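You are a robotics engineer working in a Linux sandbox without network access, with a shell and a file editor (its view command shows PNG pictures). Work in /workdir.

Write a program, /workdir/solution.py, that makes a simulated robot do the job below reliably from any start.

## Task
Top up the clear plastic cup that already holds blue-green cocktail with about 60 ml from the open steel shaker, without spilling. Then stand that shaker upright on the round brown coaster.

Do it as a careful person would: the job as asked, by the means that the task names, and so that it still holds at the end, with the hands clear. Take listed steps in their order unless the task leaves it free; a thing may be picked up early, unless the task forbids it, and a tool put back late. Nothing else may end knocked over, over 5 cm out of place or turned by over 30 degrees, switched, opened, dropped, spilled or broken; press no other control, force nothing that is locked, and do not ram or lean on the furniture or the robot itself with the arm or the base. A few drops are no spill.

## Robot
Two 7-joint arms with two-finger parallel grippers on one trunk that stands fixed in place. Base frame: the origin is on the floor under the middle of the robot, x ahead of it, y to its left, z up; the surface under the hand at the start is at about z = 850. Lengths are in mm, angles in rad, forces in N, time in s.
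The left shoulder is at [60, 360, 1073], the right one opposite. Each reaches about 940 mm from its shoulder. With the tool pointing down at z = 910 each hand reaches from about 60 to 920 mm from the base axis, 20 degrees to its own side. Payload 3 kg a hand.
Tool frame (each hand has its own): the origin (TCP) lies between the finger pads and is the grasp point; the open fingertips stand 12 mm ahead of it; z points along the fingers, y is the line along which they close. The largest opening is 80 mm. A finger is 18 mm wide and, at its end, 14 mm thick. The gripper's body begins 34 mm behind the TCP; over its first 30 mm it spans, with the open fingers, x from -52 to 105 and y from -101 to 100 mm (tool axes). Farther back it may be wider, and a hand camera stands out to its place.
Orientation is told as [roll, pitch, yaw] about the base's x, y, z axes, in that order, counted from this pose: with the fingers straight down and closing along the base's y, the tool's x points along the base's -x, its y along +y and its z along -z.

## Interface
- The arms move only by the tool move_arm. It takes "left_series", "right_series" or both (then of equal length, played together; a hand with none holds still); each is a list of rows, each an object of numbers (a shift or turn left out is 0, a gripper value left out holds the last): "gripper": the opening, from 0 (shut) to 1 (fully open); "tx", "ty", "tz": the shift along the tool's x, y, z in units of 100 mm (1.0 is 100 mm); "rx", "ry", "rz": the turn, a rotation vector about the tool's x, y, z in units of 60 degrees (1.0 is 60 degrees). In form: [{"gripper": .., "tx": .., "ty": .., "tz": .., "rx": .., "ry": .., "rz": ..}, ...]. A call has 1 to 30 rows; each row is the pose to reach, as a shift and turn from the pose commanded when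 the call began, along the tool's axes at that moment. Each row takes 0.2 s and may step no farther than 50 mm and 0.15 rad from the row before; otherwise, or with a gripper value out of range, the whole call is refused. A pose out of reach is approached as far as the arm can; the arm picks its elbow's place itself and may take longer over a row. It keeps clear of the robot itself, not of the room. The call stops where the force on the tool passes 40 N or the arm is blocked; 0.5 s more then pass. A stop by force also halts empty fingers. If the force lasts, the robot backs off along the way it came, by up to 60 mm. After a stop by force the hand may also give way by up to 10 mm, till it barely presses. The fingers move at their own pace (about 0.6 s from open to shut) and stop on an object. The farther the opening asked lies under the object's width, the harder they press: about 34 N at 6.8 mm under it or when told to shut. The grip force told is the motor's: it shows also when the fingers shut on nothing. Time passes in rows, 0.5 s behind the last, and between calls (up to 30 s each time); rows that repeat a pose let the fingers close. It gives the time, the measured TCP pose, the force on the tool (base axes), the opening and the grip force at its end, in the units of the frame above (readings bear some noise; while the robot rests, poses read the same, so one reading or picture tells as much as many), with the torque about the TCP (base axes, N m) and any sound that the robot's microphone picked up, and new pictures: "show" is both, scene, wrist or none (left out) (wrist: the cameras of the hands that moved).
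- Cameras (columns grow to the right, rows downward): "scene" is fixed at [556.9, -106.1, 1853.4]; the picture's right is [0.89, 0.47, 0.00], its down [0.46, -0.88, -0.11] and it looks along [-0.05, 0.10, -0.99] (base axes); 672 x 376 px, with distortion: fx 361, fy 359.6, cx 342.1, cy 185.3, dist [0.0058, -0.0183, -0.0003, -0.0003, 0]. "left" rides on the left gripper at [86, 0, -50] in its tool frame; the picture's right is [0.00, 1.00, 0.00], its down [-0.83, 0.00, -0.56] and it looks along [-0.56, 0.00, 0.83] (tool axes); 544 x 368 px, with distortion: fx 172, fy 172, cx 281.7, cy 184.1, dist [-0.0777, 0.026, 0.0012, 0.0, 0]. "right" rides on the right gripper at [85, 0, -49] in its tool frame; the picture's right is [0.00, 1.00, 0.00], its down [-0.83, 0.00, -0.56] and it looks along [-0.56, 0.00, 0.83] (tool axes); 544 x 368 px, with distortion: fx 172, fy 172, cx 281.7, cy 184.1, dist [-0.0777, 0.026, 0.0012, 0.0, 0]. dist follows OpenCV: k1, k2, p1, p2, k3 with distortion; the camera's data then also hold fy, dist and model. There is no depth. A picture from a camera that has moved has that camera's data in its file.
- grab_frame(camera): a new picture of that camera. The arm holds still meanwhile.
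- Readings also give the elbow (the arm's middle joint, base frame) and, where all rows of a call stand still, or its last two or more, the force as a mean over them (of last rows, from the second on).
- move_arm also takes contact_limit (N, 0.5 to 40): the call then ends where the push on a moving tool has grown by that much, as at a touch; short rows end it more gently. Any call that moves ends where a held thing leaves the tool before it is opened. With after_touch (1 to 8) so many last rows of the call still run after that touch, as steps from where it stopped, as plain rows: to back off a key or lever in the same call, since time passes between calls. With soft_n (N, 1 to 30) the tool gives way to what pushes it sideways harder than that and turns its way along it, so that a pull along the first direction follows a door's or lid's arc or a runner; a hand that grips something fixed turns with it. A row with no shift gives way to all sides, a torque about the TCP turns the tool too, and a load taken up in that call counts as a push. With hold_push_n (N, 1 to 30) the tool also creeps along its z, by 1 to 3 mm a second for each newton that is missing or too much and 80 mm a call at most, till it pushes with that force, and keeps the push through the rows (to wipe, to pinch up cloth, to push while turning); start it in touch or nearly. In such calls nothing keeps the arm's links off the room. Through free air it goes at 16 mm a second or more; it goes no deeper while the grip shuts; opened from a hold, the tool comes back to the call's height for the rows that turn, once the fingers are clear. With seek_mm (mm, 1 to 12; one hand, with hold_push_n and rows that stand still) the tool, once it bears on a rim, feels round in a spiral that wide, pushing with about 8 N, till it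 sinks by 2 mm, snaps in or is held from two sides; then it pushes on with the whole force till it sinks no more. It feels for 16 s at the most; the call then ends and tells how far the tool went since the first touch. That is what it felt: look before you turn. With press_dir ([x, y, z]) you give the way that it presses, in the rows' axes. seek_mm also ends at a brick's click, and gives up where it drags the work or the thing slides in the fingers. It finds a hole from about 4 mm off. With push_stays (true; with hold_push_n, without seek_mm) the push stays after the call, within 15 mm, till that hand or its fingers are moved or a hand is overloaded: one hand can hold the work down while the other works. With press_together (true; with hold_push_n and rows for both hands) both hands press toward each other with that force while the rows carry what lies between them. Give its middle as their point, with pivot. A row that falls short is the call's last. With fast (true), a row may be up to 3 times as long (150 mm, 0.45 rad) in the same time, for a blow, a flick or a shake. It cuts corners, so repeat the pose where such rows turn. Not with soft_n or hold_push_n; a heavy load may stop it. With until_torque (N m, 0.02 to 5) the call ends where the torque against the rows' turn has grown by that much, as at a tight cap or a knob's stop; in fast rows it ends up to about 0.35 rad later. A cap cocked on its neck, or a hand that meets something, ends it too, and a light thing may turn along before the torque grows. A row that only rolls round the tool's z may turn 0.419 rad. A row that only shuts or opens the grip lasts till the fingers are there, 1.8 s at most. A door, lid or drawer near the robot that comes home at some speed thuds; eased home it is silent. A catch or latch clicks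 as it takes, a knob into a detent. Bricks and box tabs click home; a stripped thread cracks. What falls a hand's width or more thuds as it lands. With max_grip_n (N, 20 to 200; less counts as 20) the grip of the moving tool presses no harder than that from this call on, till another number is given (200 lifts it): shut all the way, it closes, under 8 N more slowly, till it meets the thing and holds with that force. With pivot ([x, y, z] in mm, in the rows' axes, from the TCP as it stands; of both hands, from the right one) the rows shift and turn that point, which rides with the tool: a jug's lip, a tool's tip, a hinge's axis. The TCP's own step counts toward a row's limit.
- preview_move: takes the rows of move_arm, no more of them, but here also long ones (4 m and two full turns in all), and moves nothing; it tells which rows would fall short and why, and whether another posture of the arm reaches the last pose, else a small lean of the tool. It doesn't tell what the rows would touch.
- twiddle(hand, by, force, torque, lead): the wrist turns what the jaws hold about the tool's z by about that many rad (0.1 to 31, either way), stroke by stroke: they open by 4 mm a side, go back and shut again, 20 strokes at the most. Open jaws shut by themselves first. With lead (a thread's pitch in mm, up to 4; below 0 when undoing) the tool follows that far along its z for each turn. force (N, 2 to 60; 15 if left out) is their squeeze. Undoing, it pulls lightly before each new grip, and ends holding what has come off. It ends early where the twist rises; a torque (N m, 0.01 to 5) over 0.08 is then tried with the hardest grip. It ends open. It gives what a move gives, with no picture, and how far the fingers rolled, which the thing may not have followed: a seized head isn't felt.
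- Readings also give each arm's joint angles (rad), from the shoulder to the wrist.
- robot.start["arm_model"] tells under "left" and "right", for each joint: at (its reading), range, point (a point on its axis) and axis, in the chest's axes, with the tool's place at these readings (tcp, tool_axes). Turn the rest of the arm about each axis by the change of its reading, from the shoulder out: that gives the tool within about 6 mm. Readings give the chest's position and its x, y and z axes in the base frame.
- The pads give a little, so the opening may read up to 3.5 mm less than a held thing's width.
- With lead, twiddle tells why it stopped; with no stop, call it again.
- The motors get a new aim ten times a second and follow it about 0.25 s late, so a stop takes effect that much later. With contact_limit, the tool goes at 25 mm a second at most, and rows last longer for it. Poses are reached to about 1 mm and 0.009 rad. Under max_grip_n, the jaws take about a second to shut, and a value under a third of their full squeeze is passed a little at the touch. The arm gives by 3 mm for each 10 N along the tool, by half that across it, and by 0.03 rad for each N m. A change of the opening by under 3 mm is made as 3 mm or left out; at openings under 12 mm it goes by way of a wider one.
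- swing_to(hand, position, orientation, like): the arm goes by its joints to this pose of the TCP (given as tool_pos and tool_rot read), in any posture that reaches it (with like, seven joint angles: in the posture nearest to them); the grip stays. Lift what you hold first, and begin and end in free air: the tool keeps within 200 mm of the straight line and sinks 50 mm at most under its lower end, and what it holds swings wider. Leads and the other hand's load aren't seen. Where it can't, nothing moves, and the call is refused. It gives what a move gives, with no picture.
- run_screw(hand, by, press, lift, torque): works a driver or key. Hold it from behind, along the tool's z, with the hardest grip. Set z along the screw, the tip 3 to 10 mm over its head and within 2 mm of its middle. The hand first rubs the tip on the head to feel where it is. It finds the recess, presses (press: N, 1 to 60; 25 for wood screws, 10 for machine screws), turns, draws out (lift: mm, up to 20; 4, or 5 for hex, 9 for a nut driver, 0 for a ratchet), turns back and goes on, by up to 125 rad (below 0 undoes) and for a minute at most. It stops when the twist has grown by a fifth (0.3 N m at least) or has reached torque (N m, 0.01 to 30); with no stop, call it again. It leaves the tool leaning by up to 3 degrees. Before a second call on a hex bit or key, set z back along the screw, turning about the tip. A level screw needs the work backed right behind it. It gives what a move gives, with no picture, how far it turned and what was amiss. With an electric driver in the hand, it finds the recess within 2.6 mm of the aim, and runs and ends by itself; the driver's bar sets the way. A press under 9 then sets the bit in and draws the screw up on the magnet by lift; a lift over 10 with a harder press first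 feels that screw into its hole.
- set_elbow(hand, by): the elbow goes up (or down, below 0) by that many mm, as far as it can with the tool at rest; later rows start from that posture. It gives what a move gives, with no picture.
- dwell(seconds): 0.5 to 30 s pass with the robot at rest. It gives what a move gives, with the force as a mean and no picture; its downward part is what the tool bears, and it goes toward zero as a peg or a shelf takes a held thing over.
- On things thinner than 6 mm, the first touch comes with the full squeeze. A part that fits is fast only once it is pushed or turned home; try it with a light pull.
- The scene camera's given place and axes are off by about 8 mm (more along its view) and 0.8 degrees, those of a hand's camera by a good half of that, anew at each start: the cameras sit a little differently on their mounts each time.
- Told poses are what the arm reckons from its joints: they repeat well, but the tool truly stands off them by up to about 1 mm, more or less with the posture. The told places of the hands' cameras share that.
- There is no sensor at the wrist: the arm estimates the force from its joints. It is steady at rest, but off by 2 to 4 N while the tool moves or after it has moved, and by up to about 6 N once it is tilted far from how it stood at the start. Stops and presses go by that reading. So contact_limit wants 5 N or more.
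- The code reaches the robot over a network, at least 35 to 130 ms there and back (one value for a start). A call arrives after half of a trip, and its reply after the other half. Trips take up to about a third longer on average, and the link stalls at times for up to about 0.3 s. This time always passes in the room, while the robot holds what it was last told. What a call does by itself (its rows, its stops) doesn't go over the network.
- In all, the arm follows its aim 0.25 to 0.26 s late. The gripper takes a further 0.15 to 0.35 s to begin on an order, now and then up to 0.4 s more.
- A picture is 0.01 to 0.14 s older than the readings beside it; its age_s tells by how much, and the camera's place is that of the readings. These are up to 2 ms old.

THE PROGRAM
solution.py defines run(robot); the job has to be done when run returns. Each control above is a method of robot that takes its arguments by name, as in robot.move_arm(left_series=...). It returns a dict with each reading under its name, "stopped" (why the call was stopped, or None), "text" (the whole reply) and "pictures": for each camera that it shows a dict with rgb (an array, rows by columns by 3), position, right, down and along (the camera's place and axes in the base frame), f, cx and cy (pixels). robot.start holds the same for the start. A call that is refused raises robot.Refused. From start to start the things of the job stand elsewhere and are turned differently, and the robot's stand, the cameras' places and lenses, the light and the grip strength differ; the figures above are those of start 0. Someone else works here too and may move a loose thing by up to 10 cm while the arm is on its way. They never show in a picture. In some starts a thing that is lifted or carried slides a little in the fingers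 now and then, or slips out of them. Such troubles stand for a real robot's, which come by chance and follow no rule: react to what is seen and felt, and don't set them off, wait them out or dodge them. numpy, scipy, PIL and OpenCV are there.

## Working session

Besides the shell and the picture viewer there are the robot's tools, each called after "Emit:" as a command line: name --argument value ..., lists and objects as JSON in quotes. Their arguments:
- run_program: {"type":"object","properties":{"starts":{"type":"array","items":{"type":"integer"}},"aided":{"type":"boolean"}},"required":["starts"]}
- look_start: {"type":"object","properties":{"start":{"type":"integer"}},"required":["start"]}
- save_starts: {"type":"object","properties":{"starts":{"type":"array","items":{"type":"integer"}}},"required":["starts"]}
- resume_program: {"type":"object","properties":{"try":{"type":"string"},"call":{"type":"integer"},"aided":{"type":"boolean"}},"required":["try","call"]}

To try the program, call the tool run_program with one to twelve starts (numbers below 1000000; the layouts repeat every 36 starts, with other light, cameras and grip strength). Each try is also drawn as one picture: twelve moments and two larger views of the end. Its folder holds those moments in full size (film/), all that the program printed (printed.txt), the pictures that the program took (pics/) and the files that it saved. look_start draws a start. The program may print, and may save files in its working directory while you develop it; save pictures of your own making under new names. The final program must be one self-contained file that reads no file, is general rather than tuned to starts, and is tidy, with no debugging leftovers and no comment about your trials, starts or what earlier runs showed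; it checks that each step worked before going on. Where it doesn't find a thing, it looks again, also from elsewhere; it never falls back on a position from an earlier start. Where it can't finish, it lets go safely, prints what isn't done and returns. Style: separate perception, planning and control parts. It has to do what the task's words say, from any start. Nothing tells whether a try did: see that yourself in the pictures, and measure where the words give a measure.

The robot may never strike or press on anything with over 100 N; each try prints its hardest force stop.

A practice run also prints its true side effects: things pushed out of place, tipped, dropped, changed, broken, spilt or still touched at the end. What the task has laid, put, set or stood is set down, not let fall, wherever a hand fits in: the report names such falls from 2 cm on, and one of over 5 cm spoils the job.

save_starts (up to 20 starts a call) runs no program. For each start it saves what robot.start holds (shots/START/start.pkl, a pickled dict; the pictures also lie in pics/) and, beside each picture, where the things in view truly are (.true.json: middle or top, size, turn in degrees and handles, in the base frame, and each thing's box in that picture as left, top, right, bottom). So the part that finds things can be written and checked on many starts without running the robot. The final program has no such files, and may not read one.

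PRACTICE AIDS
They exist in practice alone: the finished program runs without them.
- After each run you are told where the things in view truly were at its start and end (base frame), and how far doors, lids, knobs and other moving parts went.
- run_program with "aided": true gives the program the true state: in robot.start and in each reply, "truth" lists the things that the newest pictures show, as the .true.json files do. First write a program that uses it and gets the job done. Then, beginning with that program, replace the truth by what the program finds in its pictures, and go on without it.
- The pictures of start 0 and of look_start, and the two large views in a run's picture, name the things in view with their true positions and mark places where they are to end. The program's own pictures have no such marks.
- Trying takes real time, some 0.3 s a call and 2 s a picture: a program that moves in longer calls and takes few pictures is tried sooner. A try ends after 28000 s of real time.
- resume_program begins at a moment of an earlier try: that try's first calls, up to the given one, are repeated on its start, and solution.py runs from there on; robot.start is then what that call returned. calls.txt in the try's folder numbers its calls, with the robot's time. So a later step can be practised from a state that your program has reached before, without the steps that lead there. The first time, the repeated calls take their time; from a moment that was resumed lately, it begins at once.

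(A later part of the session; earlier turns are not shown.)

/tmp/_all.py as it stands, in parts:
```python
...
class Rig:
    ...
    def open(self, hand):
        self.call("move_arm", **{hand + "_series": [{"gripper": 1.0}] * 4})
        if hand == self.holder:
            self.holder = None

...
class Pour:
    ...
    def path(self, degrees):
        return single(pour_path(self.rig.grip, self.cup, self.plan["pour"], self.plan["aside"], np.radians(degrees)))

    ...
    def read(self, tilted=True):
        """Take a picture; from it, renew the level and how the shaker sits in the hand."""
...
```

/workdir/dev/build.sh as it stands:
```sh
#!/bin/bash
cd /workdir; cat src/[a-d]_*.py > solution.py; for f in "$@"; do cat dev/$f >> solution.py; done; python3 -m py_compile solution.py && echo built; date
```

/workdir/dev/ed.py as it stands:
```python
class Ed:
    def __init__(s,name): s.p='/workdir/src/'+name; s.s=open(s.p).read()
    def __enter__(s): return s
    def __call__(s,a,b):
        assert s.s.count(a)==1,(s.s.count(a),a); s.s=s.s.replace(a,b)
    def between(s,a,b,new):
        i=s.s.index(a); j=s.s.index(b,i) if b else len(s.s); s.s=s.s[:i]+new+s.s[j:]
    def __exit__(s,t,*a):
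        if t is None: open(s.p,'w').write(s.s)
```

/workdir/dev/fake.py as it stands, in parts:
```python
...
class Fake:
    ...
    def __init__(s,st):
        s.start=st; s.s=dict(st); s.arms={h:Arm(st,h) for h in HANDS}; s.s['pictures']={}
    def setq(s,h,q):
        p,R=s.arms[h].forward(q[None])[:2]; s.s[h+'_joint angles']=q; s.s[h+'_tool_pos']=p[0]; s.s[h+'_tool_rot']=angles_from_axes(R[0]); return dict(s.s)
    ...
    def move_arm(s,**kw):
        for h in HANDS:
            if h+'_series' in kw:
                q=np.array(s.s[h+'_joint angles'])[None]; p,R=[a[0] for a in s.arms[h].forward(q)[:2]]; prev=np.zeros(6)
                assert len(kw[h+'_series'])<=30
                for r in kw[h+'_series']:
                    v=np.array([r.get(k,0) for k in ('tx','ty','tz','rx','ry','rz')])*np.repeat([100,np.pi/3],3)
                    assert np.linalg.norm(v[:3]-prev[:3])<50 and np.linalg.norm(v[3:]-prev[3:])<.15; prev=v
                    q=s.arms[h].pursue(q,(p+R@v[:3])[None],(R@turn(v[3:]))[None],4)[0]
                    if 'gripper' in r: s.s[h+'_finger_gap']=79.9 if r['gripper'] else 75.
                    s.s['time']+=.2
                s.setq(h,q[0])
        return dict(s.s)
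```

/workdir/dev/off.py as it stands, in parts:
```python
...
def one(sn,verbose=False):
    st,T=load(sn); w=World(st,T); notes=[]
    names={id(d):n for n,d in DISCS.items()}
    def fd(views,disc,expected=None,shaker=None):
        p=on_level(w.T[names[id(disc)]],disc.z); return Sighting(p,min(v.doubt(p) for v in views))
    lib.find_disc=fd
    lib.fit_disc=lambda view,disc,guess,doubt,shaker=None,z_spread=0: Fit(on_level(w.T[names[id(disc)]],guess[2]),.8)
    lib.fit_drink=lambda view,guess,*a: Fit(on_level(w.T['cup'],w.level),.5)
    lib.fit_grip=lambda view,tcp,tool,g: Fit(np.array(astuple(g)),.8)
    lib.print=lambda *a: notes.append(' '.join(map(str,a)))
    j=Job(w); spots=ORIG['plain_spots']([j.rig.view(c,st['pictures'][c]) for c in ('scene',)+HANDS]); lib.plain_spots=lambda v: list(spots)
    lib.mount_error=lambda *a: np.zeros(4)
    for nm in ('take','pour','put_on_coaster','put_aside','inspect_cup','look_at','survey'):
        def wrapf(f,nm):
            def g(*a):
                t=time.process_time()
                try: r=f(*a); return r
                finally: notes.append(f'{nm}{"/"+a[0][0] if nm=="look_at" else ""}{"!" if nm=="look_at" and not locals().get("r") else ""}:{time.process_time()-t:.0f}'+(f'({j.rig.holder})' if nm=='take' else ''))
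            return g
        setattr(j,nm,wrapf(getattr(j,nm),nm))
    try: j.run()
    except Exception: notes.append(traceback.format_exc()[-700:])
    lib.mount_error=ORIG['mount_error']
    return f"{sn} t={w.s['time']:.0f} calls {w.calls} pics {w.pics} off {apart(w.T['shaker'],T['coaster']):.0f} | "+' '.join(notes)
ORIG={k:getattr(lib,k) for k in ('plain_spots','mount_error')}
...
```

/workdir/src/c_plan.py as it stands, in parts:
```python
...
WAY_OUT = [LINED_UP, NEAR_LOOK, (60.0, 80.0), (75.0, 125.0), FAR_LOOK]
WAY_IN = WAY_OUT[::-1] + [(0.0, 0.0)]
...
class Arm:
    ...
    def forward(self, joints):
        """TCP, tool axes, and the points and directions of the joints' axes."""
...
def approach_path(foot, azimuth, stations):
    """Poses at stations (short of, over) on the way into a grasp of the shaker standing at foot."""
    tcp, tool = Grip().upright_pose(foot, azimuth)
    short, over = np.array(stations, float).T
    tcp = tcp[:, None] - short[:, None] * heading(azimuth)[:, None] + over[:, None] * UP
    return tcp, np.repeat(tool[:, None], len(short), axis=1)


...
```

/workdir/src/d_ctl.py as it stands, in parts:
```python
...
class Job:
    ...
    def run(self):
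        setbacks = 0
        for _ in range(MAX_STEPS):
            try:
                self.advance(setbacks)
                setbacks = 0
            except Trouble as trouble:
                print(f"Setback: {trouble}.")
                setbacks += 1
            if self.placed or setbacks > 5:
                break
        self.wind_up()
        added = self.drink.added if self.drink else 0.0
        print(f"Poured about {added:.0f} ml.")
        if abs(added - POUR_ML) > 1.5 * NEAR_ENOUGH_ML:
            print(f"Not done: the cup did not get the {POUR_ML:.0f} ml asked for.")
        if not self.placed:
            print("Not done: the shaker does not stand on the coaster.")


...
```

```bash
cd /workdir && python3 - <<'E'
s=open('dev/fake.py').read()
s=s.replace("s.s['pictures']={}\n","s.s['pictures']={}; s.q4=9.\n").replace("                    s.s['time']+=.2\n","                    s.s['time']+=.2; s.q4=min(s.q4,q[0,3])\n")
open('dev/fake.py','w').write(s)
s=open('dev/off.py').read()
s=s.replace("calls {w.calls}","q4 {w.q4:.2f} calls {w.calls}")
open('dev/off.py','w').write(s)
E
timeout 280 python3 dev/off.py $(seq 0 35) > /tmp/before.txt 2>&1
python3 - <<'E'
import sys; sys.path.insert(0,'dev')
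from ed import Ed
with Ed('c_plan.py') as e:
    e("""        self.shunned = np.empty((0, 7))
""","""        self.shunned = np.empty((0, 7))
        self.low[ELBOW] = self.stretched_bend() + 0.1  # near there, moves fall short
""")
    e('''    def pursue(self, joints, tcp, tool, rounds):
''','''    def stretched_bend(self):
        """The elbow's angle at which the wrist is farthest from the shoulder."""
        joints = np.tile(self.zero, (100, 1))
        joints[:, ELBOW] = np.linspace(self.low[ELBOW], self.high[ELBOW], 100)
        wrists = self.forward(joints)[2][:, ELBOW + 1]
        return joints[np.linalg.norm(wrists - self.shoulder, axis=1).argmax(), ELBOW]

    def pursue(self, joints, tcp, tool, rounds):
''')
    e("ARM_GAP = 25.0","ELBOW = 3  # its index among the joints\nARM_GAP = 25.0")
    e("""approach_path(spot, options["place"], WAY_OUT))""","""approach_path(spot, options["place"], WAY_IN[::-1]))""")
E
dev/build.sh; timeout 280 python3 dev/off.py $(seq 0 35) > /tmp/after.txt 2>&1; paste -d'\n' <(cut -c1-180 /tmp/before.txt) <(cut -c1-180 /tmp/after.txt) | sed 's/look_at.r:0 inspect_cup:0 survey:0//; s/calls.*off/off/; s/Poured about//'
```

```text
built
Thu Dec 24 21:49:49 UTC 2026
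0 t=103 q4 1.03 off 0 |  take:9(left) pour:2 look_at/r:0 put_on_coaster:1  55 ml.
0 t=103 q4 1.03 off 0 |  take:9(left) pour:2 look_at/r:0 put_on_coaster:1  55 ml.
1 t=101 q4 1.38 off 0 |  take:6(left) pour:1 look_at/r:1 put_on_coaster:1  55 ml.
1 t=101 q4 1.38 off 0 |  take:7(left) pour:2 look_at/r:0 put_on_coaster:1  55 ml.
2 t=100 q4 0.87 off 0 |  take:4(left) pour:1 look_at/r:0 put_on_coaster:1  55 ml.
2 t=100 q4 0.88 off 0 |  take:4(left) pour:1 look_at/r:0 put_on_coaster:1  55 ml.
3 t=102 q4 0.93 off 0 |  take:7(left) pour:1 look_at/r:1 put_on_coaster:1  55 ml.
3 t=102 q4 0.92 off 0 |  take:8(left) pour:1 look_at/r:1 put_on_coaster:1  55 ml.
4 t=101 q4 0.90 off 0 |  take:6(left) pour:1 look_at/r:0 put_on_coaster:1  55 ml.
4 t=101 q4 0.90 off 0 |  take:6(left) pour:1 look_at/r:0 put_on_coaster:1  55 ml.
5 t=99 q4 1.19 off 0 |  take:7(left) pour:1 look_at/r:1 put_on_coaster:1  55 ml.
5 t=99 q4 1.19 off 0 |  take:7(left) pour:1 look_at/r:0 put_on_coaster:1  55 ml.
6 t=105 q4 1.00 off 0 |  take:3(right) pour:1 look_at/l:0 put_on_coaster:1  55 ml.
6 t=105 q4 1.00 off 0 |  take:2(right) pour:1 look_at/l:0 put_on_coaster:1  55 ml.
7 t=105 q4 1.01 off 0 |  take:10(left) pour:1 look_at/r:0 put_on_coaster:1  55 ml.
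7 t=105 q4 1.01 off 0 |  take:9(left) pour:2 look_at/r:0 put_on_coaster:1  55 ml.
8 t=104 q4 0.90 off 0 |  take:5(left) pour:1 look_at/r:1 put_on_coaster:1  55 ml.
8 t=104 q4 0.89 off 0 |  take:3(left) pour:1 look_at/r:1 put_on_coaster:1  55 ml.
9 t=102 q4 0.81 off 0 |  take:5(left) pour:1 look_at/r:0 put_on_coaster:1  55 ml.
9 t=102 q4 1.02 off 0 |  take:4(left) pour:1 look_at/r:0 put_on_coaster:1  55 ml.
10 t=103 q4 0.72 off 0 |  take:6(left) pour:1 look_at/r:1 put_on_coaster:1  55 ml.
10 t=103 q4 0.90 off 0 |  take:6(left) pour:1 look_at/r:1 put_on_coaster:1  55 ml.
11 t=135 q4 1.17 off 0 |  take:2(right) pour:1 put_aside:1 put_on_coaster:1 survey:0 take:1(left) look_at/r:0 put_on_coaster:1 Po
11 t=135 q4 1.16 off 0 |  take:2(right) pour:1 put_aside:1 put_on_coaster:1 survey:0 take:1(left) look_at/r:0 put_on_coaster:1 Po
12 t=103 q4 1.03 off 0 |  take:9(left) pour:1 look_at/r:0 put_on_coaster:1  55 ml.
12 t=103 q4 1.03 off 0 |  take:8(left) pour:1 look_at/r:0 put_on_coaster:1  55 ml.
13 t=103 q4 0.82 off 0 |  take:8(left) pour:1 look_at/r:0 put_on_coaster:1  55 ml.
13 t=103 q4 0.92 off 0 |  take:8(left) pour:1 look_at/r:0 put_on_coaster:1  55 ml.
14 t=104 q4 0.81 off 0 |  take:8(left) pour:2 look_at/r:0 put_on_coaster:1  55 ml.
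14 t=104 q4 0.81 off 0 |  take:8(left) pour:2 look_at/r:0 put_on_coaster:1  55 ml.
15 t=103 q4 0.88 off 0 |  take:8(left) pour:2 look_at/r:0 put_on_coaster:1  55 ml.
15 t=103 q4 0.88 off 0 |  take:8(left) pour:1 look_at/r:0 put_on_coaster:1  55 ml.
16 t=103 q4 1.00 off 0 |  take:8(left) pour:2 look_at/r:1 put_on_coaster:1  55 ml.
16 t=103 q4 1.05 off 0 |  take:7(left) pour:1 look_at/r:0 put_on_coaster:1  55 ml.
17 t=102 q4 0.83 off 0 |  take:7(left) pour:1 look_at/r:0 put_on_coaster:1  55 ml.
17 t=102 q4 1.02 off 0 |  take:6(left) pour:1 look_at/r:0 put_on_coaster:1  55 ml.
18 t=108 q4 1.27 off 0 |  take:8(left) pour:1 look_at/r:0 put_on_coaster:1  55 ml.
18 t=108 q4 1.27 off 0 |  take:8(left) pour:1 look_at/r:0 put_on_coaster:1  55 ml.
19 t=101 q4 0.93 off 0 |  take:6(left) pour:1 look_at/r:0 put_on_coaster:1  55 ml.
19 t=101 q4 0.91 off 0 |  take:6(left) pour:1 look_at/r:0 put_on_coaster:1  55 ml.
20 t=106 q4 0.88 off 0 |  take:4(right) pour:1 look_at/l:0 put_on_coaster:1  55 ml.
20 t=106 q4 0.88 off 0 |  take:3(right) pour:1 look_at/l:0 put_on_coaster:1  55 ml.
21 t=102 q4 1.26 off 0 |  take:11(right) pour:2 look_at/l:0 put_on_coaster:0  55 ml.
21 t=102 q4 1.26 off 0 |  take:9(right) pour:1 look_at/l:0 put_on_coaster:0  55 ml.
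22 t=102 q4 0.93 off 0 |  take:8(left) pour:1 look_at/r:0 put_on_coaster:1  55 ml.
22 t=102 q4 0.92 off 0 |  take:7(left) pour:1 look_at/r:0 put_on_coaster:1  55 ml.
23 t=102 q4 0.79 off 0 |  take:6(left) pour:1 look_at/r:1 put_on_coaster:1  55 ml.
23 t=102 q4 0.93 off 0 |  take:5(left) pour:1 look_at/r:0 put_on_coaster:1  55 ml.
24 t=103 q4 0.61 off 0 |  take:7(left) pour:1 look_at/r:1 put_on_coaster:1  55 ml.
24 t=103 q4 0.89 off 0 |  take:6(left) pour:1 look_at/r:0 put_on_coaster:0  55 ml.
25 t=104 q4 0.77 off 0 |  take:4(right) pour:2 look_at/l:0 put_on_coaster:1  55 ml.
25 t=104 q4 0.80 off 0 |  take:3(right) pour:2 look_at/l:0 put_on_coaster:1  55 ml.
26 t=102 q4 1.27 off 0 |  take:8(left) pour:2 look_at/r:0 put_on_coaster:1  55 ml.
26 t=102 q4 1.27 off 0 |  take:7(left) pour:1 look_at/r:0 put_on_coaster:1  55 ml.
27 t=104 q4 0.88 off 0 |  take:9(left) pour:1 look_at/r:1 put_on_coaster:1  55 ml.
27 t=104 q4 1.38 off 0 |  take:9(left) pour:1 look_at/r:0 put_on_coaster:1  55 ml.
28 t=104 q4 0.93 off 0 |  take:7(left) pour:2 look_at/r:0 put_on_coaster:1  55 ml.
28 t=104 q4 0.93 off 0 |  take:7(left) pour:1 look_at/r:0 put_on_coaster:1  55 ml.
29 t=103 q4 0.82 off 0 |  take:7(left) pour:2 look_at/r:0 put_on_coaster:1  55 ml.
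29 t=103 q4 1.05 off 0 |  take:6(left) pour:1 look_at/r:0 put_on_coaster:1  55 ml.
30 t=104 q4 0.82 off 0 |  take:5(left) pour:1 look_at/r:0 put_on_coaster:1  55 ml.
30 t=104 q4 1.03 off 0 |  take:5(left) pour:1 look_at/r:0 put_on_coaster:1  55 ml.
31 t=141 q4 0.74 off 0 |  take:2(right) pour:2 put_aside:1 put_on_coaster:1 survey:0 take:1(left) look_at/r:0 put_on_coaster:1 Po
31 t=141 q4 0.96 off 0 |  take:2(right) pour:2 put_aside:1 put_on_coaster:1 survey:0 take:1(left) look_at/r:0 put_on_coaster:0 Po
32 t=104 q4 1.24 off 0 |  take:8(left) pour:1 look_at/r:0 put_on_coaster:1  55 ml.
32 t=104 q4 1.24 off 0 |  take:8(left) pour:1 look_at/r:0 put_on_coaster:1  55 ml.
33 t=104 q4 1.08 off 0 |  take:8(left) pour:1 look_at/r:0 put_on_coaster:1  55 ml.
33 t=104 q4 1.09 off 0 |  take:7(left) pour:1 look_at/r:0 put_on_coaster:1  55 ml.
34 t=103 q4 1.04 off 0 |  take:8(left) pour:1 look_at/r:0 put_on_coaster:1  55 ml.
34 t=103 q4 1.03 off 0 |  take:7(left) pour:1 look_at/r:0 put_on_coaster:1  55 ml.
35 t=105 q4 0.86 off 0 |  take:4(right) pour:2 look_at/l:0 put_on_coaster:1  55 ml.
35 t=105 q4 0.95 off 0 |  take:2(right) pour:2 look_at/l:0 put_on_coaster:1  55 ml.
```

```bash
cd /workdir && dev/build.sh && python3 dev/unused.py; awk 'length>120' solution.py | wc -l; grep -c "_Spy\|truth\|pickle" solution.py; cp solution.py dev/solution_022.py; md5sum solution.py
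```

```text
built
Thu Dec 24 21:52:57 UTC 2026
0
0
ada799b2ac87a1b668bf9205615dc1fd  solution.py
```

Emit:
run_program --starts '[132,133,134,135,136,137,138,139,140,141,142,143]' --aided false

```text
start 132: the program ran to its end; ended at 127 s after 88 calls; force stops 0; side effects: none; picture: runs/022_start132/film.png
truly, at the start (base frame, mm): shaker tin middle [553.0, -211.0, 920.0], turned 55.0 degrees; cup of cocktail middle [756.0, -252.0, 882.0], turned -90.0 degrees; coaster middle [912.0, 200.0, 853.0], turned 0.0 degrees; fifth lane button middle [508.0, -310.0, 853.0], slid to -0.0 (shut 0.0, open 3.0); fourth lane button middle [484.0, -6.0, 853.0], slid to -0.0 (shut 0.0, open 3.0); third lane button middle [488.0, 292.0, 853.0], slid to -0.0 (shut 0.0, open 3.0)
truly, at the end (base frame, mm): shaker tin middle [913.0, 201.0, 926.0], turned 68.0 degrees; cup of cocktail middle [756.0, -252.0, 882.0], turned -90.0 degrees; coaster middle [912.0, 199.0, 853.0], turned 1.0 degrees; second lane button middle [524.0, 574.0, 853.0], slid to -0.0 (shut 0.0, open 3.0); fifth lane button middle [508.0, -310.0, 853.0], slid to -0.0 (shut 0.0, open 3.0); sixth lane button middle [542.0, -605.0, 853.0], slid to -0.0 (shut 0.0, open 3.0); third lane button middle [488.0, 292.0, 853.0], slid to -0.0 (shut 0.0, open 3.0)
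truly, parts that move: fifth lane button slides from 0 (shut) to 3 (open) mm: -0 at the start, -0 to -0 on the way, -0 at the end; fourth lane button slides from 0 (shut) to 3 (open) mm: -0 at the start, -0 to -0 on the way, -0 at the end; third lane button slides from 0 (shut) to 3 (open) mm: -0 at the start, -0 to -0 on the way, -0 at the end; sixth lane button slides from 0 (shut) to 3 (open) mm: -0 at the start, -0 to -0 on the way, -0 at the end; second lane button slides from 0 (shut) to 3 (open) mm: -0 at the start, -0 to -0 on the way, -0 at the end; fifth lane carriage slides from 0 (shut) to 674 (open) mm: 600 at the start, 600 to 600 on the way, 600 at the end; fourth lane carriage slides from 0 (shut) to 685 (open) mm: 0 at the start, 0 to 0 on the way, 0 at the end; third lane carriage slides from 0 (shut) to 671 (open) mm: 0 at the start, 0 to 0 on the way, 0 at the end
Poured about 61 ml.

start 133: the program ran to its end; ended at 122 s after 88 calls; force stops 0; side effects: none; picture: runs/022_start133/film.png
truly, at the start (base frame, mm): shaker tin middle [857.0, -254.0, 920.0], turned 7.0 degrees; cup of cocktail middle [656.0, -202.0, 882.0], turned -90.0 degrees; coaster middle [734.0, 262.0, 853.0], turned -134.0 degrees; fifth lane carriage middle [634.0, -208.0, 843.0], slid to 600.0 (shut 0.0, open 674.0); fifth lane button middle [408.0, -260.0, 853.0], slid to -0.0 (shut 0.0, open 3.0); sixth lane button middle [442.0, -555.0, 853.0], slid to -0.0 (shut 0.0, open 3.0); fourth lane button middle [384.0, 44.0, 853.0], slid to -0.0 (shut 0.0, open 3.0); third lane button middle [388.0, 342.0, 853.0], slid to -0.0 (shut 0.0, open 3.0)
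truly, at the end (base frame, mm): shaker tin middle [734.0, 266.0, 926.0], turned -12.0 degrees; cup of cocktail middle [656.0, -202.0, 882.0], turned -90.0 degrees; coaster middle [734.0, 262.0, 853.0], turned -134.0 degrees; sixth lane button middle [442.0, -555.0, 853.0], slid to -0.0 (shut 0.0, open 3.0); third lane button middle [388.0, 342.0, 853.0], slid to -0.0 (shut 0.0, open 3.0); second lane button middle [424.0, 624.0, 853.0], slid to -0.0 (shut 0.0, open 3.0); fifth lane button middle [408.0, -260.0, 853.0], slid to -0.0 (shut 0.0, open 3.0)
truly, parts that move: fifth lane carriage slides from 0 (shut) to 674 (open) mm: 600 at the start, 600 to 600 on the way, 600 at the end; fifth lane button slides from 0 (shut) to 3 (open) mm: -0 at the start, -0 to -0 on the way, -0 at the end; sixth lane button slides from 0 (shut) to 3 (open) mm: -0 at the start, -0 to -0 on the way, -0 at the end; fourth lane button slides from 0 (shut) to 3 (open) mm: -0 at the start, -0 to -0 on the way, -0 at the end; third lane button slides from 0 (shut) to 3 (open) mm: -0 at the start, -0 to -0 on the way, -0 at the end; second lane button slides from 0 (shut) to 3 (open) mm: -0 at the start, -0 to -0 on the way, -0 at the end; sixth lane carriage slides from 0 (shut) to 684 (open) mm: 0 at the start, 0 to 0 on the way, 0 at the end
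Poured about 60 ml.

start 134: the program ran to its end; ended at 122 s after 88 calls; force stops 0; side effects: none; picture: runs/022_start134/film.png
truly, at the start (base frame, mm): shaker tin middle [646.0, -77.0, 920.0], turned -65.0 degrees; cup of cocktail middle [656.0, -202.0, 882.0], turned -90.0 degrees; coaster middle [425.0, 180.0, 853.0], turned 45.0 degrees; fifth lane carriage middle [634.0, -208.0, 843.0], slid to 600.0 (shut 0.0, open 674.0); fifth lane button middle [408.0, -260.0, 853.0], slid to -0.0 (shut 0.0, open 3.0)
truly, at the end (base frame, mm): shaker tin middle [425.0, 179.0, 926.0], turned -74.0 degrees; cup of cocktail middle [656.0, -202.0, 882.0], turned -90.0 degrees; coaster middle [425.0, 180.0, 853.0], turned 45.0 degrees; sixth lane button middle [442.0, -555.0, 853.0], slid to -0.0 (shut 0.0, open 3.0); third lane button middle [388.0, 342.0, 853.0], slid to -0.0 (shut 0.0, open 3.0); second lane button middle [424.0, 624.0, 853.0], slid to -0.0 (shut 0.0, open 3.0); fifth lane button middle [408.0, -260.0, 853.0], slid to -0.0 (shut 0.0, open 3.0)
truly, parts that move: fifth lane carriage slides from 0 (shut) to 674 (open) mm: 600 at the start, 600 to 600 on the way, 600 at the end; fifth lane button slides from 0 (shut) to 3 (open) mm: -0 at the start, -0 to -0 on the way, -0 at the end; sixth lane button slides from 0 (shut) to 3 (open) mm: -0 at the start, -0 to -0 on the way, -0 at the end; third lane button slides from 0 (shut) to 3 (open) mm: -0 at the start, -0 to -0 on the way, -0 at the end; second lane button slides from 0 (shut) to 3 (open) mm: -0 at the start, -0 to -0 on the way, -0 at the end; fourth lane button slides from 0 (shut) to 3 (open) mm: -0 at the start, -0 to -0 on the way, -0 at the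 end
Poured about 59 ml.

start 135: the program ran to its end; ended at 117 s after 90 calls; force stops 0; side effects: none; picture: runs/022_start135/film.png
truly, at the start (base frame, mm): shaker tin middle [410.0, -166.0, 920.0], turned -142.0 degrees; cup of cocktail middle [656.0, -252.0, 882.0], turned -90.0 degrees; coaster middle [347.0, 87.0, 853.0], turned 75.0 degrees; fourth lane button middle [384.0, -6.0, 853.0], slid to -0.0 (shut 0.0, open 3.0); fifth lane button middle [408.0, -310.0, 853.0], slid to -0.0 (shut 0.0, open 3.0); third lane button middle [388.0, 292.0, 853.0], slid to -0.0 (shut 0.0, open 3.0); fifth lane carriage middle [634.0, -258.0, 843.0], slid to 600.0 (shut 0.0, open 674.0); sixth lane button middle [442.0, -605.0, 853.0], slid to -0.0 (shut 0.0, open 3.0)
truly, at the end (base frame, mm): shaker tin middle [347.0, 85.0, 926.0], turned -166.0 degrees; cup of cocktail middle [656.0, -252.0, 882.0], turned -90.0 degrees; coaster middle [347.0, 87.0, 853.0], turned 75.0 degrees; second lane button middle [424.0, 574.0, 853.0], slid to -0.0 (shut 0.0, open 3.0); sixth lane button middle [442.0, -605.0, 853.0], slid to -0.0 (shut 0.0, open 3.0); fifth lane button middle [408.0, -310.0, 853.0], slid to -0.0 (shut 0.0, open 3.0); third lane button middle [388.0, 292.0, 853.0], slid to -0.0 (shut 0.0, open 3.0)
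truly, parts that move: fourth lane button slides from 0 (shut) to 3 (open) mm: -0 at the start, -0 to -0 on the way, -0 at the end; fifth lane button slides from 0 (shut) to 3 (open) mm: -0 at the start, -0 to -0 on the way, -0 at the end; third lane button slides from 0 (shut) to 3 (open) mm: -0 at the start, -0 to -0 on the way, -0 at the end; fifth lane carriage slides from 0 (shut) to 674 (open) mm: 600 at the start, 600 to 600 on the way, 600 at the end; sixth lane button slides from 0 (shut) to 3 (open) mm: -0 at the start, -0 to -0 on the way, -0 at the end; second lane button slides from 0 (shut) to 3 (open) mm: -0 at the start, -0 to -0 on the way, -0 at the end
Poured about 62 ml.

start 136: the program ran to its end; ended at 116 s after 89 calls; force stops 0; side effects: none; picture: runs/022_start136/film.png
truly, at the start (base frame, mm): shaker tin middle [600.0, -191.0, 920.0], turned -112.0 degrees; cup of cocktail middle [706.0, -302.0, 882.0], turned -90.0 degrees; coaster middle [607.0, 332.0, 853.0], turned 85.0 degrees; fifth lane button middle [458.0, -360.0, 853.0], slid to -0.0 (shut 0.0, open 3.0); third lane button middle [438.0, 242.0, 853.0], slid to -0.0 (shut 0.0, open 3.0); fifth lane carriage middle [684.0, -308.0, 843.0], slid to 600.0 (shut 0.0, open 674.0); fourth lane button middle [434.0, -56.0, 853.0], slid to -0.0 (shut 0.0, open 3.0)
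truly, at the end (base frame, mm): shaker tin middle [608.0, 332.0, 926.0], turned -110.0 degrees; cup of cocktail middle [706.0, -302.0, 882.0], turned -90.0 degrees; coaster middle [607.0, 332.0, 853.0], turned 85.0 degrees; second lane button middle [474.0, 524.0, 853.0], slid to -0.0 (shut 0.0, open 3.0); fifth lane button middle [458.0, -360.0, 853.0], slid to -0.0 (shut 0.0, open 3.0); sixth lane button middle [492.0, -655.0, 853.0], slid to -0.0 (shut 0.0, open 3.0); third lane button middle [438.0, 242.0, 853.0], slid to -0.0 (shut 0.0, open 3.0)
truly, parts that move: fifth lane button slides from 0 (shut) to 3 (open) mm: -0 at the start, -0 to -0 on the way, -0 at the end; third lane button slides from 0 (shut) to 3 (open) mm: -0 at the start, -0 to -0 on the way, -0 at the end; fifth lane carriage slides from 0 (shut) to 674 (open) mm: 600 at the start, 600 to 600 on the way, 600 at the end; fourth lane button slides from 0 (shut) to 3 (open) mm: -0 at the start, -0 to -0 on the way, -0 at the end; sixth lane button slides from 0 (shut) to 3 (open) mm: -0 at the start, -0 to -0 on the way, -0 at the end; second lane button slides from 0 (shut) to 3 (open) mm: -0 at the start, -0 to -0 on the way, -0 at the end
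Poured about 60 ml.

start 137: the program ran to its end; ended at 115 s after 88 calls; force stops 0; side effects: none; picture: runs/022_start137/film.png
truly, at the start (base frame, mm): shaker tin middle [795.0, -86.0, 920.0], turned -124.0 degrees; cup of cocktail middle [606.0, -252.0, 882.0], turned -90.0 degrees; coaster middle [920.0, 184.0, 853.0], turned -5.0 degrees; third lane button middle [338.0, 292.0, 853.0], slid to -0.0 (shut 0.0, open 3.0); fifth lane carriage middle [584.0, -258.0, 843.0], slid to 600.0 (shut 0.0, open 674.0); fifth lane button middle [358.0, -310.0, 853.0], slid to -0.0 (shut 0.0, open 3.0); fourth lane button middle [334.0, -6.0, 853.0], slid to -0.0 (shut 0.0, open 3.0)
truly, at the end (base frame, mm): shaker tin middle [926.0, 184.0, 926.0], turned -101.0 degrees; cup of cocktail middle [606.0, -252.0, 882.0], turned -90.0 degrees; coaster middle [922.0, 182.0, 853.0], turned -5.0 degrees; second lane button middle [374.0, 574.0, 853.0], slid to -0.0 (shut 0.0, open 3.0); sixth lane button middle [392.0, -605.0, 853.0], slid to -0.0 (shut 0.0, open 3.0); fifth lane button middle [358.0, -310.0, 853.0], slid to -0.0 (shut 0.0, open 3.0); third lane button middle [338.0, 292.0, 853.0], slid to -0.0 (shut 0.0, open 3.0)
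truly, parts that move: third lane button slides from 0 (shut) to 3 (open) mm: -0 at the start, -0 to -0 on the way, -0 at the end; fifth lane carriage slides from 0 (shut) to 674 (open) mm: 600 at the start, 600 to 600 on the way, 600 at the end; fifth lane button slides from 0 (shut) to 3 (open) mm: -0 at the start, -0 to -0 on the way, -0 at the end; fourth lane button slides from 0 (shut) to 3 (open) mm: -0 at the start, -0 to -0 on the way, -0 at the end; sixth lane button slides from 0 (shut) to 3 (open) mm: -0 at the start, -0 to -0 on the way, -0 at the end; second lane button slides from 0 (shut) to 3 (open) mm: -0 at the start, -0 to -0 on the way, -0 at the end; fourth lane carriage slides from 0 (shut) to 685 (open) mm: 0 at the start, 0 to 0 on the way, 0 at the end; third lane carriage slides from 0 (shut) to 671 (open) mm: 0 at the start, 0 to 0 on the way, 0 at the end
Poured about 59 ml.

start 138: the program ran to its end; ended at 118 s after 90 calls; force stops 0; side effects: none; picture: runs/022_start138/film.png
truly, at the start (base frame, mm): shaker tin middle [858.0, -18.0, 920.0], turned -24.0 degrees; cup of cocktail middle [606.0, -252.0, 882.0], turned -90.0 degrees; coaster middle [841.0, 232.0, 853.0], turned -33.0 degrees; fifth lane carriage middle [584.0, -258.0, 843.0], slid to 600.0 (shut 0.0, open 674.0); fifth lane button middle [358.0, -310.0, 853.0], slid to -0.0 (shut 0.0, open 3.0); third lane button middle [338.0, 292.0, 853.0], slid to -0.0 (shut 0.0, open 3.0)
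truly, at the end (base frame, mm): shaker tin middle [842.0, 227.0, 926.0], turned -31.0 degrees; cup of cocktail middle [606.0, -252.0, 882.0], turned -90.0 degrees; coaster middle [841.0, 232.0, 853.0], turned -33.0 degrees; second lane button middle [374.0, 574.0, 853.0], slid to -0.0 (shut 0.0, open 3.0); sixth lane button middle [392.0, -605.0, 853.0], slid to -0.0 (shut 0.0, open 3.0); fifth lane button middle [358.0, -310.0, 853.0], slid to -0.0 (shut 0.0, open 3.0); third lane button middle [338.0, 292.0, 853.0], slid to -0.0 (shut 0.0, open 3.0)
truly, parts that move: fifth lane carriage slides from 0 (shut) to 674 (open) mm: 600 at the start, 600 to 600 on the way, 600 at the end; fifth lane button slides from 0 (shut) to 3 (open) mm: -0 at the start, -0 to -0 on the way, -0 at the end; third lane button slides from 0 (shut) to 3 (open) mm: -0 at the start, -0 to -0 on the way, -0 at the end; sixth lane button slides from 0 (shut) to 3 (open) mm: -0 at the start, -0 to -0 on the way, -0 at the end; second lane button slides from 0 (shut) to 3 (open) mm: -0 at the start, -0 to -0 on the way, -0 at the end; fourth lane carriage slides from 0 (shut) to 685 (open) mm: 0 at the start, 0 to 0 on the way, 0 at the end; sixth lane carriage slides from 0 (shut) to 684 (open) mm: 0 at the start, 0 to 0 on the way, 0 at the end; fourth lane button slides from 0 (shut) to 3 (open) mm: -0 at the start, -0 to -0 on the way, -0 at the end
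Poured about 64 ml.

start 139: the program ran to its end; ended at 153 s after 115 calls; force stops 0; side effects: none; picture: runs/022_start139/film.png
truly, at the start (base frame, mm): shaker tin middle [919.0, -75.0, 920.0], turned 1.0 degrees; cup of cocktail middle [606.0, -252.0, 882.0], turned -90.0 degrees; coaster middle [881.0, 245.0, 853.0], turned 164.0 degrees; fifth lane carriage middle [584.0, -258.0, 843.0], slid to 600.0 (shut 0.0, open 674.0); fifth lane button middle [358.0, -310.0, 853.0], slid to -0.0 (shut 0.0, open 3.0); third lane button middle [338.0, 292.0, 853.0], slid to -0.0 (shut 0.0, open 3.0)
truly, at the end (base frame, mm): shaker tin middle [882.0, 247.0, 926.0], turned 73.0 degrees; cup of cocktail middle [606.0, -252.0, 882.0], turned -90.0 degrees; coaster middle [880.0, 245.0, 853.0], turned 164.0 degrees; second lane button middle [374.0, 574.0, 853.0], slid to -0.0 (shut 0.0, open 3.0); sixth lane button middle [392.0, -605.0, 853.0], slid to -0.0 (shut 0.0, open 3.0); fifth lane button middle [358.0, -310.0, 853.0], slid to -0.0 (shut 0.0, open 3.0); third lane button middle [338.0, 292.0, 853.0], slid to -0.0 (shut 0.0, open 3.0)
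truly, parts that move: fifth lane carriage slides from 0 (shut) to 674 (open) mm: 600 at the start, 600 to 600 on the way, 600 at the end; fifth lane button slides from 0 (shut) to 3 (open) mm: -0 at the start, -0 to -0 on the way, -0 at the end; third lane button slides from 0 (shut) to 3 (open) mm: -0 at the start, -0 to -0 on the way, -0 at the end; sixth lane button slides from 0 (shut) to 3 (open) mm: -0 at the start, -0 to -0 on the way, -0 at the end; second lane button slides from 0 (shut) to 3 (open) mm: -0 at the start, -0 to -0 on the way, -0 at the end; fourth lane button slides from 0 (shut) to 3 (open) mm: -0 at the start, -0 to -0 on the way, -0 at the end; sixth lane carriage slides from 0 (shut) to 684 (open) mm: 0 at the start, 0 to 0 on the way, 0 at the end; fourth lane carriage slides from 0 (shut) to 685 (open) mm: 0 at the start, 0 to 0 on the way, 0 at the end
Poured about 63 ml.

start 140: the program ran to its end; ended at 118 s after 90 calls; force stops 0; side effects: none; picture: runs/022_start140/film.png
truly, at the start (base frame, mm): shaker tin middle [618.0, -80.0, 920.0], turned 158.0 degrees; cup of cocktail middle [656.0, -202.0, 882.0], turned -90.0 degrees; coaster middle [352.0, 221.0, 853.0], turned 18.0 degrees; fifth lane carriage middle [634.0, -208.0, 843.0], slid to 600.0 (shut 0.0, open 674.0); fifth lane button middle [408.0, -260.0, 853.0], slid to -0.0 (shut 0.0, open 3.0); fourth lane button middle [384.0, 44.0, 853.0], slid to -0.0 (shut 0.0, open 3.0); third lane button middle [388.0, 342.0, 853.0], slid to -0.0 (shut 0.0, open 3.0)
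truly, at the end (base frame, mm): shaker tin middle [354.0, 222.0, 926.0], turned 131.0 degrees; cup of cocktail middle [656.0, -202.0, 882.0], turned -90.0 degrees; coaster middle [352.0, 221.0, 853.0], turned 18.0 degrees; sixth lane button middle [442.0, -555.0, 853.0], slid to -0.0 (shut 0.0, open 3.0); third lane button middle [388.0, 342.0, 853.0], slid to -0.0 (shut 0.0, open 3.0); fifth lane button middle [408.0, -260.0, 853.0], slid to -0.0 (shut 0.0, open 3.0)
truly, parts that move: fifth lane carriage slides from 0 (shut) to 674 (open) mm: 600 at the start, 600 to 600 on the way, 600 at the end; fifth lane button slides from 0 (shut) to 3 (open) mm: -0 at the start, -0 to -0 on the way, -0 at the end; fourth lane button slides from 0 (shut) to 3 (open) mm: -0 at the start, -0 to -0 on the way, -0 at the end; third lane button slides from 0 (shut) to 3 (open) mm: -0 at the start, -0 to -0 on the way, -0 at the end; sixth lane button slides from 0 (shut) to 3 (open) mm: -0 at the start, -0 to -0 on the way, -0 at the end; second lane button slides from 0 (shut) to 3 (open) mm: -0 at the start, -0 to -0 on the way, -0 at the end
Poured about 58 ml.

start 141: the program ran to its end; ended at 119 s after 88 calls; force stops 0; side effects: none; picture: runs/022_start141/film.png
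truly, at the start (base frame, mm): shaker tin middle [493.0, -98.0, 920.0], turned 107.0 degrees; cup of cocktail middle [706.0, -252.0, 882.0], turned -90.0 degrees; coaster middle [485.0, 170.0, 853.0], turned 79.0 degrees; fifth lane button middle [458.0, -310.0, 853.0], slid to -0.0 (shut 0.0, open 3.0); fourth lane button middle [434.0, -6.0, 853.0], slid to -0.0 (shut 0.0, open 3.0); third lane button middle [438.0, 292.0, 853.0], slid to -0.0 (shut 0.0, open 3.0); fifth lane carriage middle [684.0, -258.0, 843.0], slid to 600.0 (shut 0.0, open 674.0)
truly, at the end (base frame, mm): shaker tin middle [487.0, 170.0, 926.0], turned 95.0 degrees; cup of cocktail middle [706.0, -252.0, 882.0], turned -90.0 degrees; coaster middle [486.0, 168.0, 853.0], turned 80.0 degrees; second lane button middle [474.0, 574.0, 853.0], slid to -0.0 (shut 0.0, open 3.0); sixth lane button middle [492.0, -605.0, 853.0], slid to -0.0 (shut 0.0, open 3.0); fifth lane button middle [458.0, -310.0, 853.0], slid to -0.0 (shut 0.0, open 3.0); third lane button middle [438.0, 292.0, 853.0], slid to -0.0 (shut 0.0, open 3.0)
truly, parts that move: fifth lane button slides from 0 (shut) to 3 (open) mm: -0 at the start, -0 to -0 on the way, -0 at the end; fourth lane button slides from 0 (shut) to 3 (open) mm: -0 at the start, -0 to -0 on the way, -0 at the end; third lane button slides from 0 (shut) to 3 (open) mm: -0 at the start, -0 to -0 on the way, -0 at the end; fifth lane carriage slides from 0 (shut) to 674 (open) mm: 600 at the start, 600 to 600 on the way, 600 at the end; sixth lane button slides from 0 (shut) to 3 (open) mm: -0 at the start, -0 to -0 on the way, -0 at the end; second lane button slides from 0 (shut) to 3 (open) mm: -0 at the start, -0 to -0 on the way, -0 at the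 end
Setback: the shaker slid down in the fingers (left hand).
Poured about 63 ml.

start 142: the program ran to its end; ended at 111 s after 88 calls; force stops 0; side effects: none; picture: runs/022_start142/film.png
truly, at the start (base frame, mm): shaker tin middle [747.0, -57.0, 920.0], turned -146.0 degrees; cup of cocktail middle [606.0, -252.0, 882.0], turned -90.0 degrees; coaster middle [828.0, 240.0, 853.0], turned -98.0 degrees; fifth lane carriage middle [584.0, -258.0, 843.0], slid to 600.0 (shut 0.0, open 674.0); fifth lane button middle [358.0, -310.0, 853.0], slid to -0.0 (shut 0.0, open 3.0)
truly, at the end (base frame, mm): shaker tin middle [829.0, 242.0, 926.0], turned -142.0 degrees; cup of cocktail middle [606.0, -252.0, 882.0], turned -90.0 degrees; coaster middle [829.0, 240.0, 853.0], turned -98.0 degrees; second lane button middle [374.0, 574.0, 853.0], slid to -0.0 (shut 0.0, open 3.0); sixth lane button middle [392.0, -605.0, 853.0], slid to -0.0 (shut 0.0, open 3.0); fifth lane button middle [358.0, -310.0, 853.0], slid to -0.0 (shut 0.0, open 3.0); third lane button middle [338.0, 292.0, 853.0], slid to -0.0 (shut 0.0, open 3.0)
truly, parts that move: fifth lane carriage slides from 0 (shut) to 674 (open) mm: 600 at the start, 600 to 600 on the way, 600 at the end; fifth lane button slides from 0 (shut) to 3 (open) mm: -0 at the start, -0 to -0 on the way, -0 at the end; sixth lane button slides from 0 (shut) to 3 (open) mm: -0 at the start, -0 to -0 on the way, -0 at the end; second lane button slides from 0 (shut) to 3 (open) mm: -0 at the start, -0 to -0 on the way, -0 at the end; third lane button slides from 0 (shut) to 3 (open) mm: -0 at the start, -0 to -0 on the way, -0 at the end; fourth lane button slides from 0 (shut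) to 3 (open) mm: -0 at the start, -0 to -0 on the way, -0 at the end; fourth lane carriage slides from 0 (shut) to 685 (open) mm: 0 at the start, 0 to 0 on the way, 0 at the end; third lane carriage slides from 0 (shut) to 671 (open) mm: 0 at the start, 0 to 0 on the way, 0 at the end
Poured about 63 ml.

start 143: the program ran to its end; ended at 117 s after 88 calls; force stops 0; side effects: none; picture: runs/022_start143/film.png
truly, at the start (base frame, mm): shaker tin middle [902.0, -43.0, 920.0], turned 69.0 degrees; cup of cocktail middle [606.0, -252.0, 882.0], turned -90.0 degrees; coaster middle [581.0, 193.0, 853.0], turned -41.0 degrees; fifth lane carriage middle [584.0, -258.0, 843.0], slid to 600.0 (shut 0.0, open 674.0); fifth lane button middle [358.0, -310.0, 853.0], slid to -0.0 (shut 0.0, open 3.0); third lane button middle [338.0, 292.0, 853.0], slid to -0.0 (shut 0.0, open 3.0)
truly, at the end (base frame, mm): shaker tin middle [579.0, 195.0, 926.0], turned 119.0 degrees; cup of cocktail middle [606.0, -252.0, 882.0], turned -90.0 degrees; coaster middle [580.0, 193.0, 853.0], turned -41.0 degrees; second lane button middle [374.0, 574.0, 853.0], slid to -0.0 (shut 0.0, open 3.0); sixth lane button middle [392.0, -605.0, 853.0], slid to -0.0 (shut 0.0, open 3.0); fifth lane button middle [358.0, -310.0, 853.0], slid to -0.0 (shut 0.0, open 3.0); third lane button middle [338.0, 292.0, 853.0], slid to -0.0 (shut 0.0, open 3.0)
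truly, parts that move: fifth lane carriage slides from 0 (shut) to 674 (open) mm: 600 at the start, 600 to 600 on the way, 600 at the end; fifth lane button slides from 0 (shut) to 3 (open) mm: -0 at the start, -0 to -0 on the way, -0 at the end; third lane button slides from 0 (shut) to 3 (open) mm: -0 at the start, -0 to -0 on the way, -0 at the end; sixth lane button slides from 0 (shut) to 3 (open) mm: -0 at the start, -0 to -0 on the way, -0 at the end; second lane button slides from 0 (shut) to 3 (open) mm: -0 at the start, -0 to -0 on the way, -0 at the end; fourth lane button slides from 0 (shut) to 3 (open) mm: -0 at the start, -0 to -0 on the way, -0 at the end; sixth lane carriage slides from 0 (shut) to 684 (open) mm: 0 at the start, 0 to 0 on the way, 0 at the end; fourth lane carriage slides from 0 (shut) to 685 (open) mm: 0 at the start, 0 to 0 on the way, 0 at the end
Poured about 61 ml.
```

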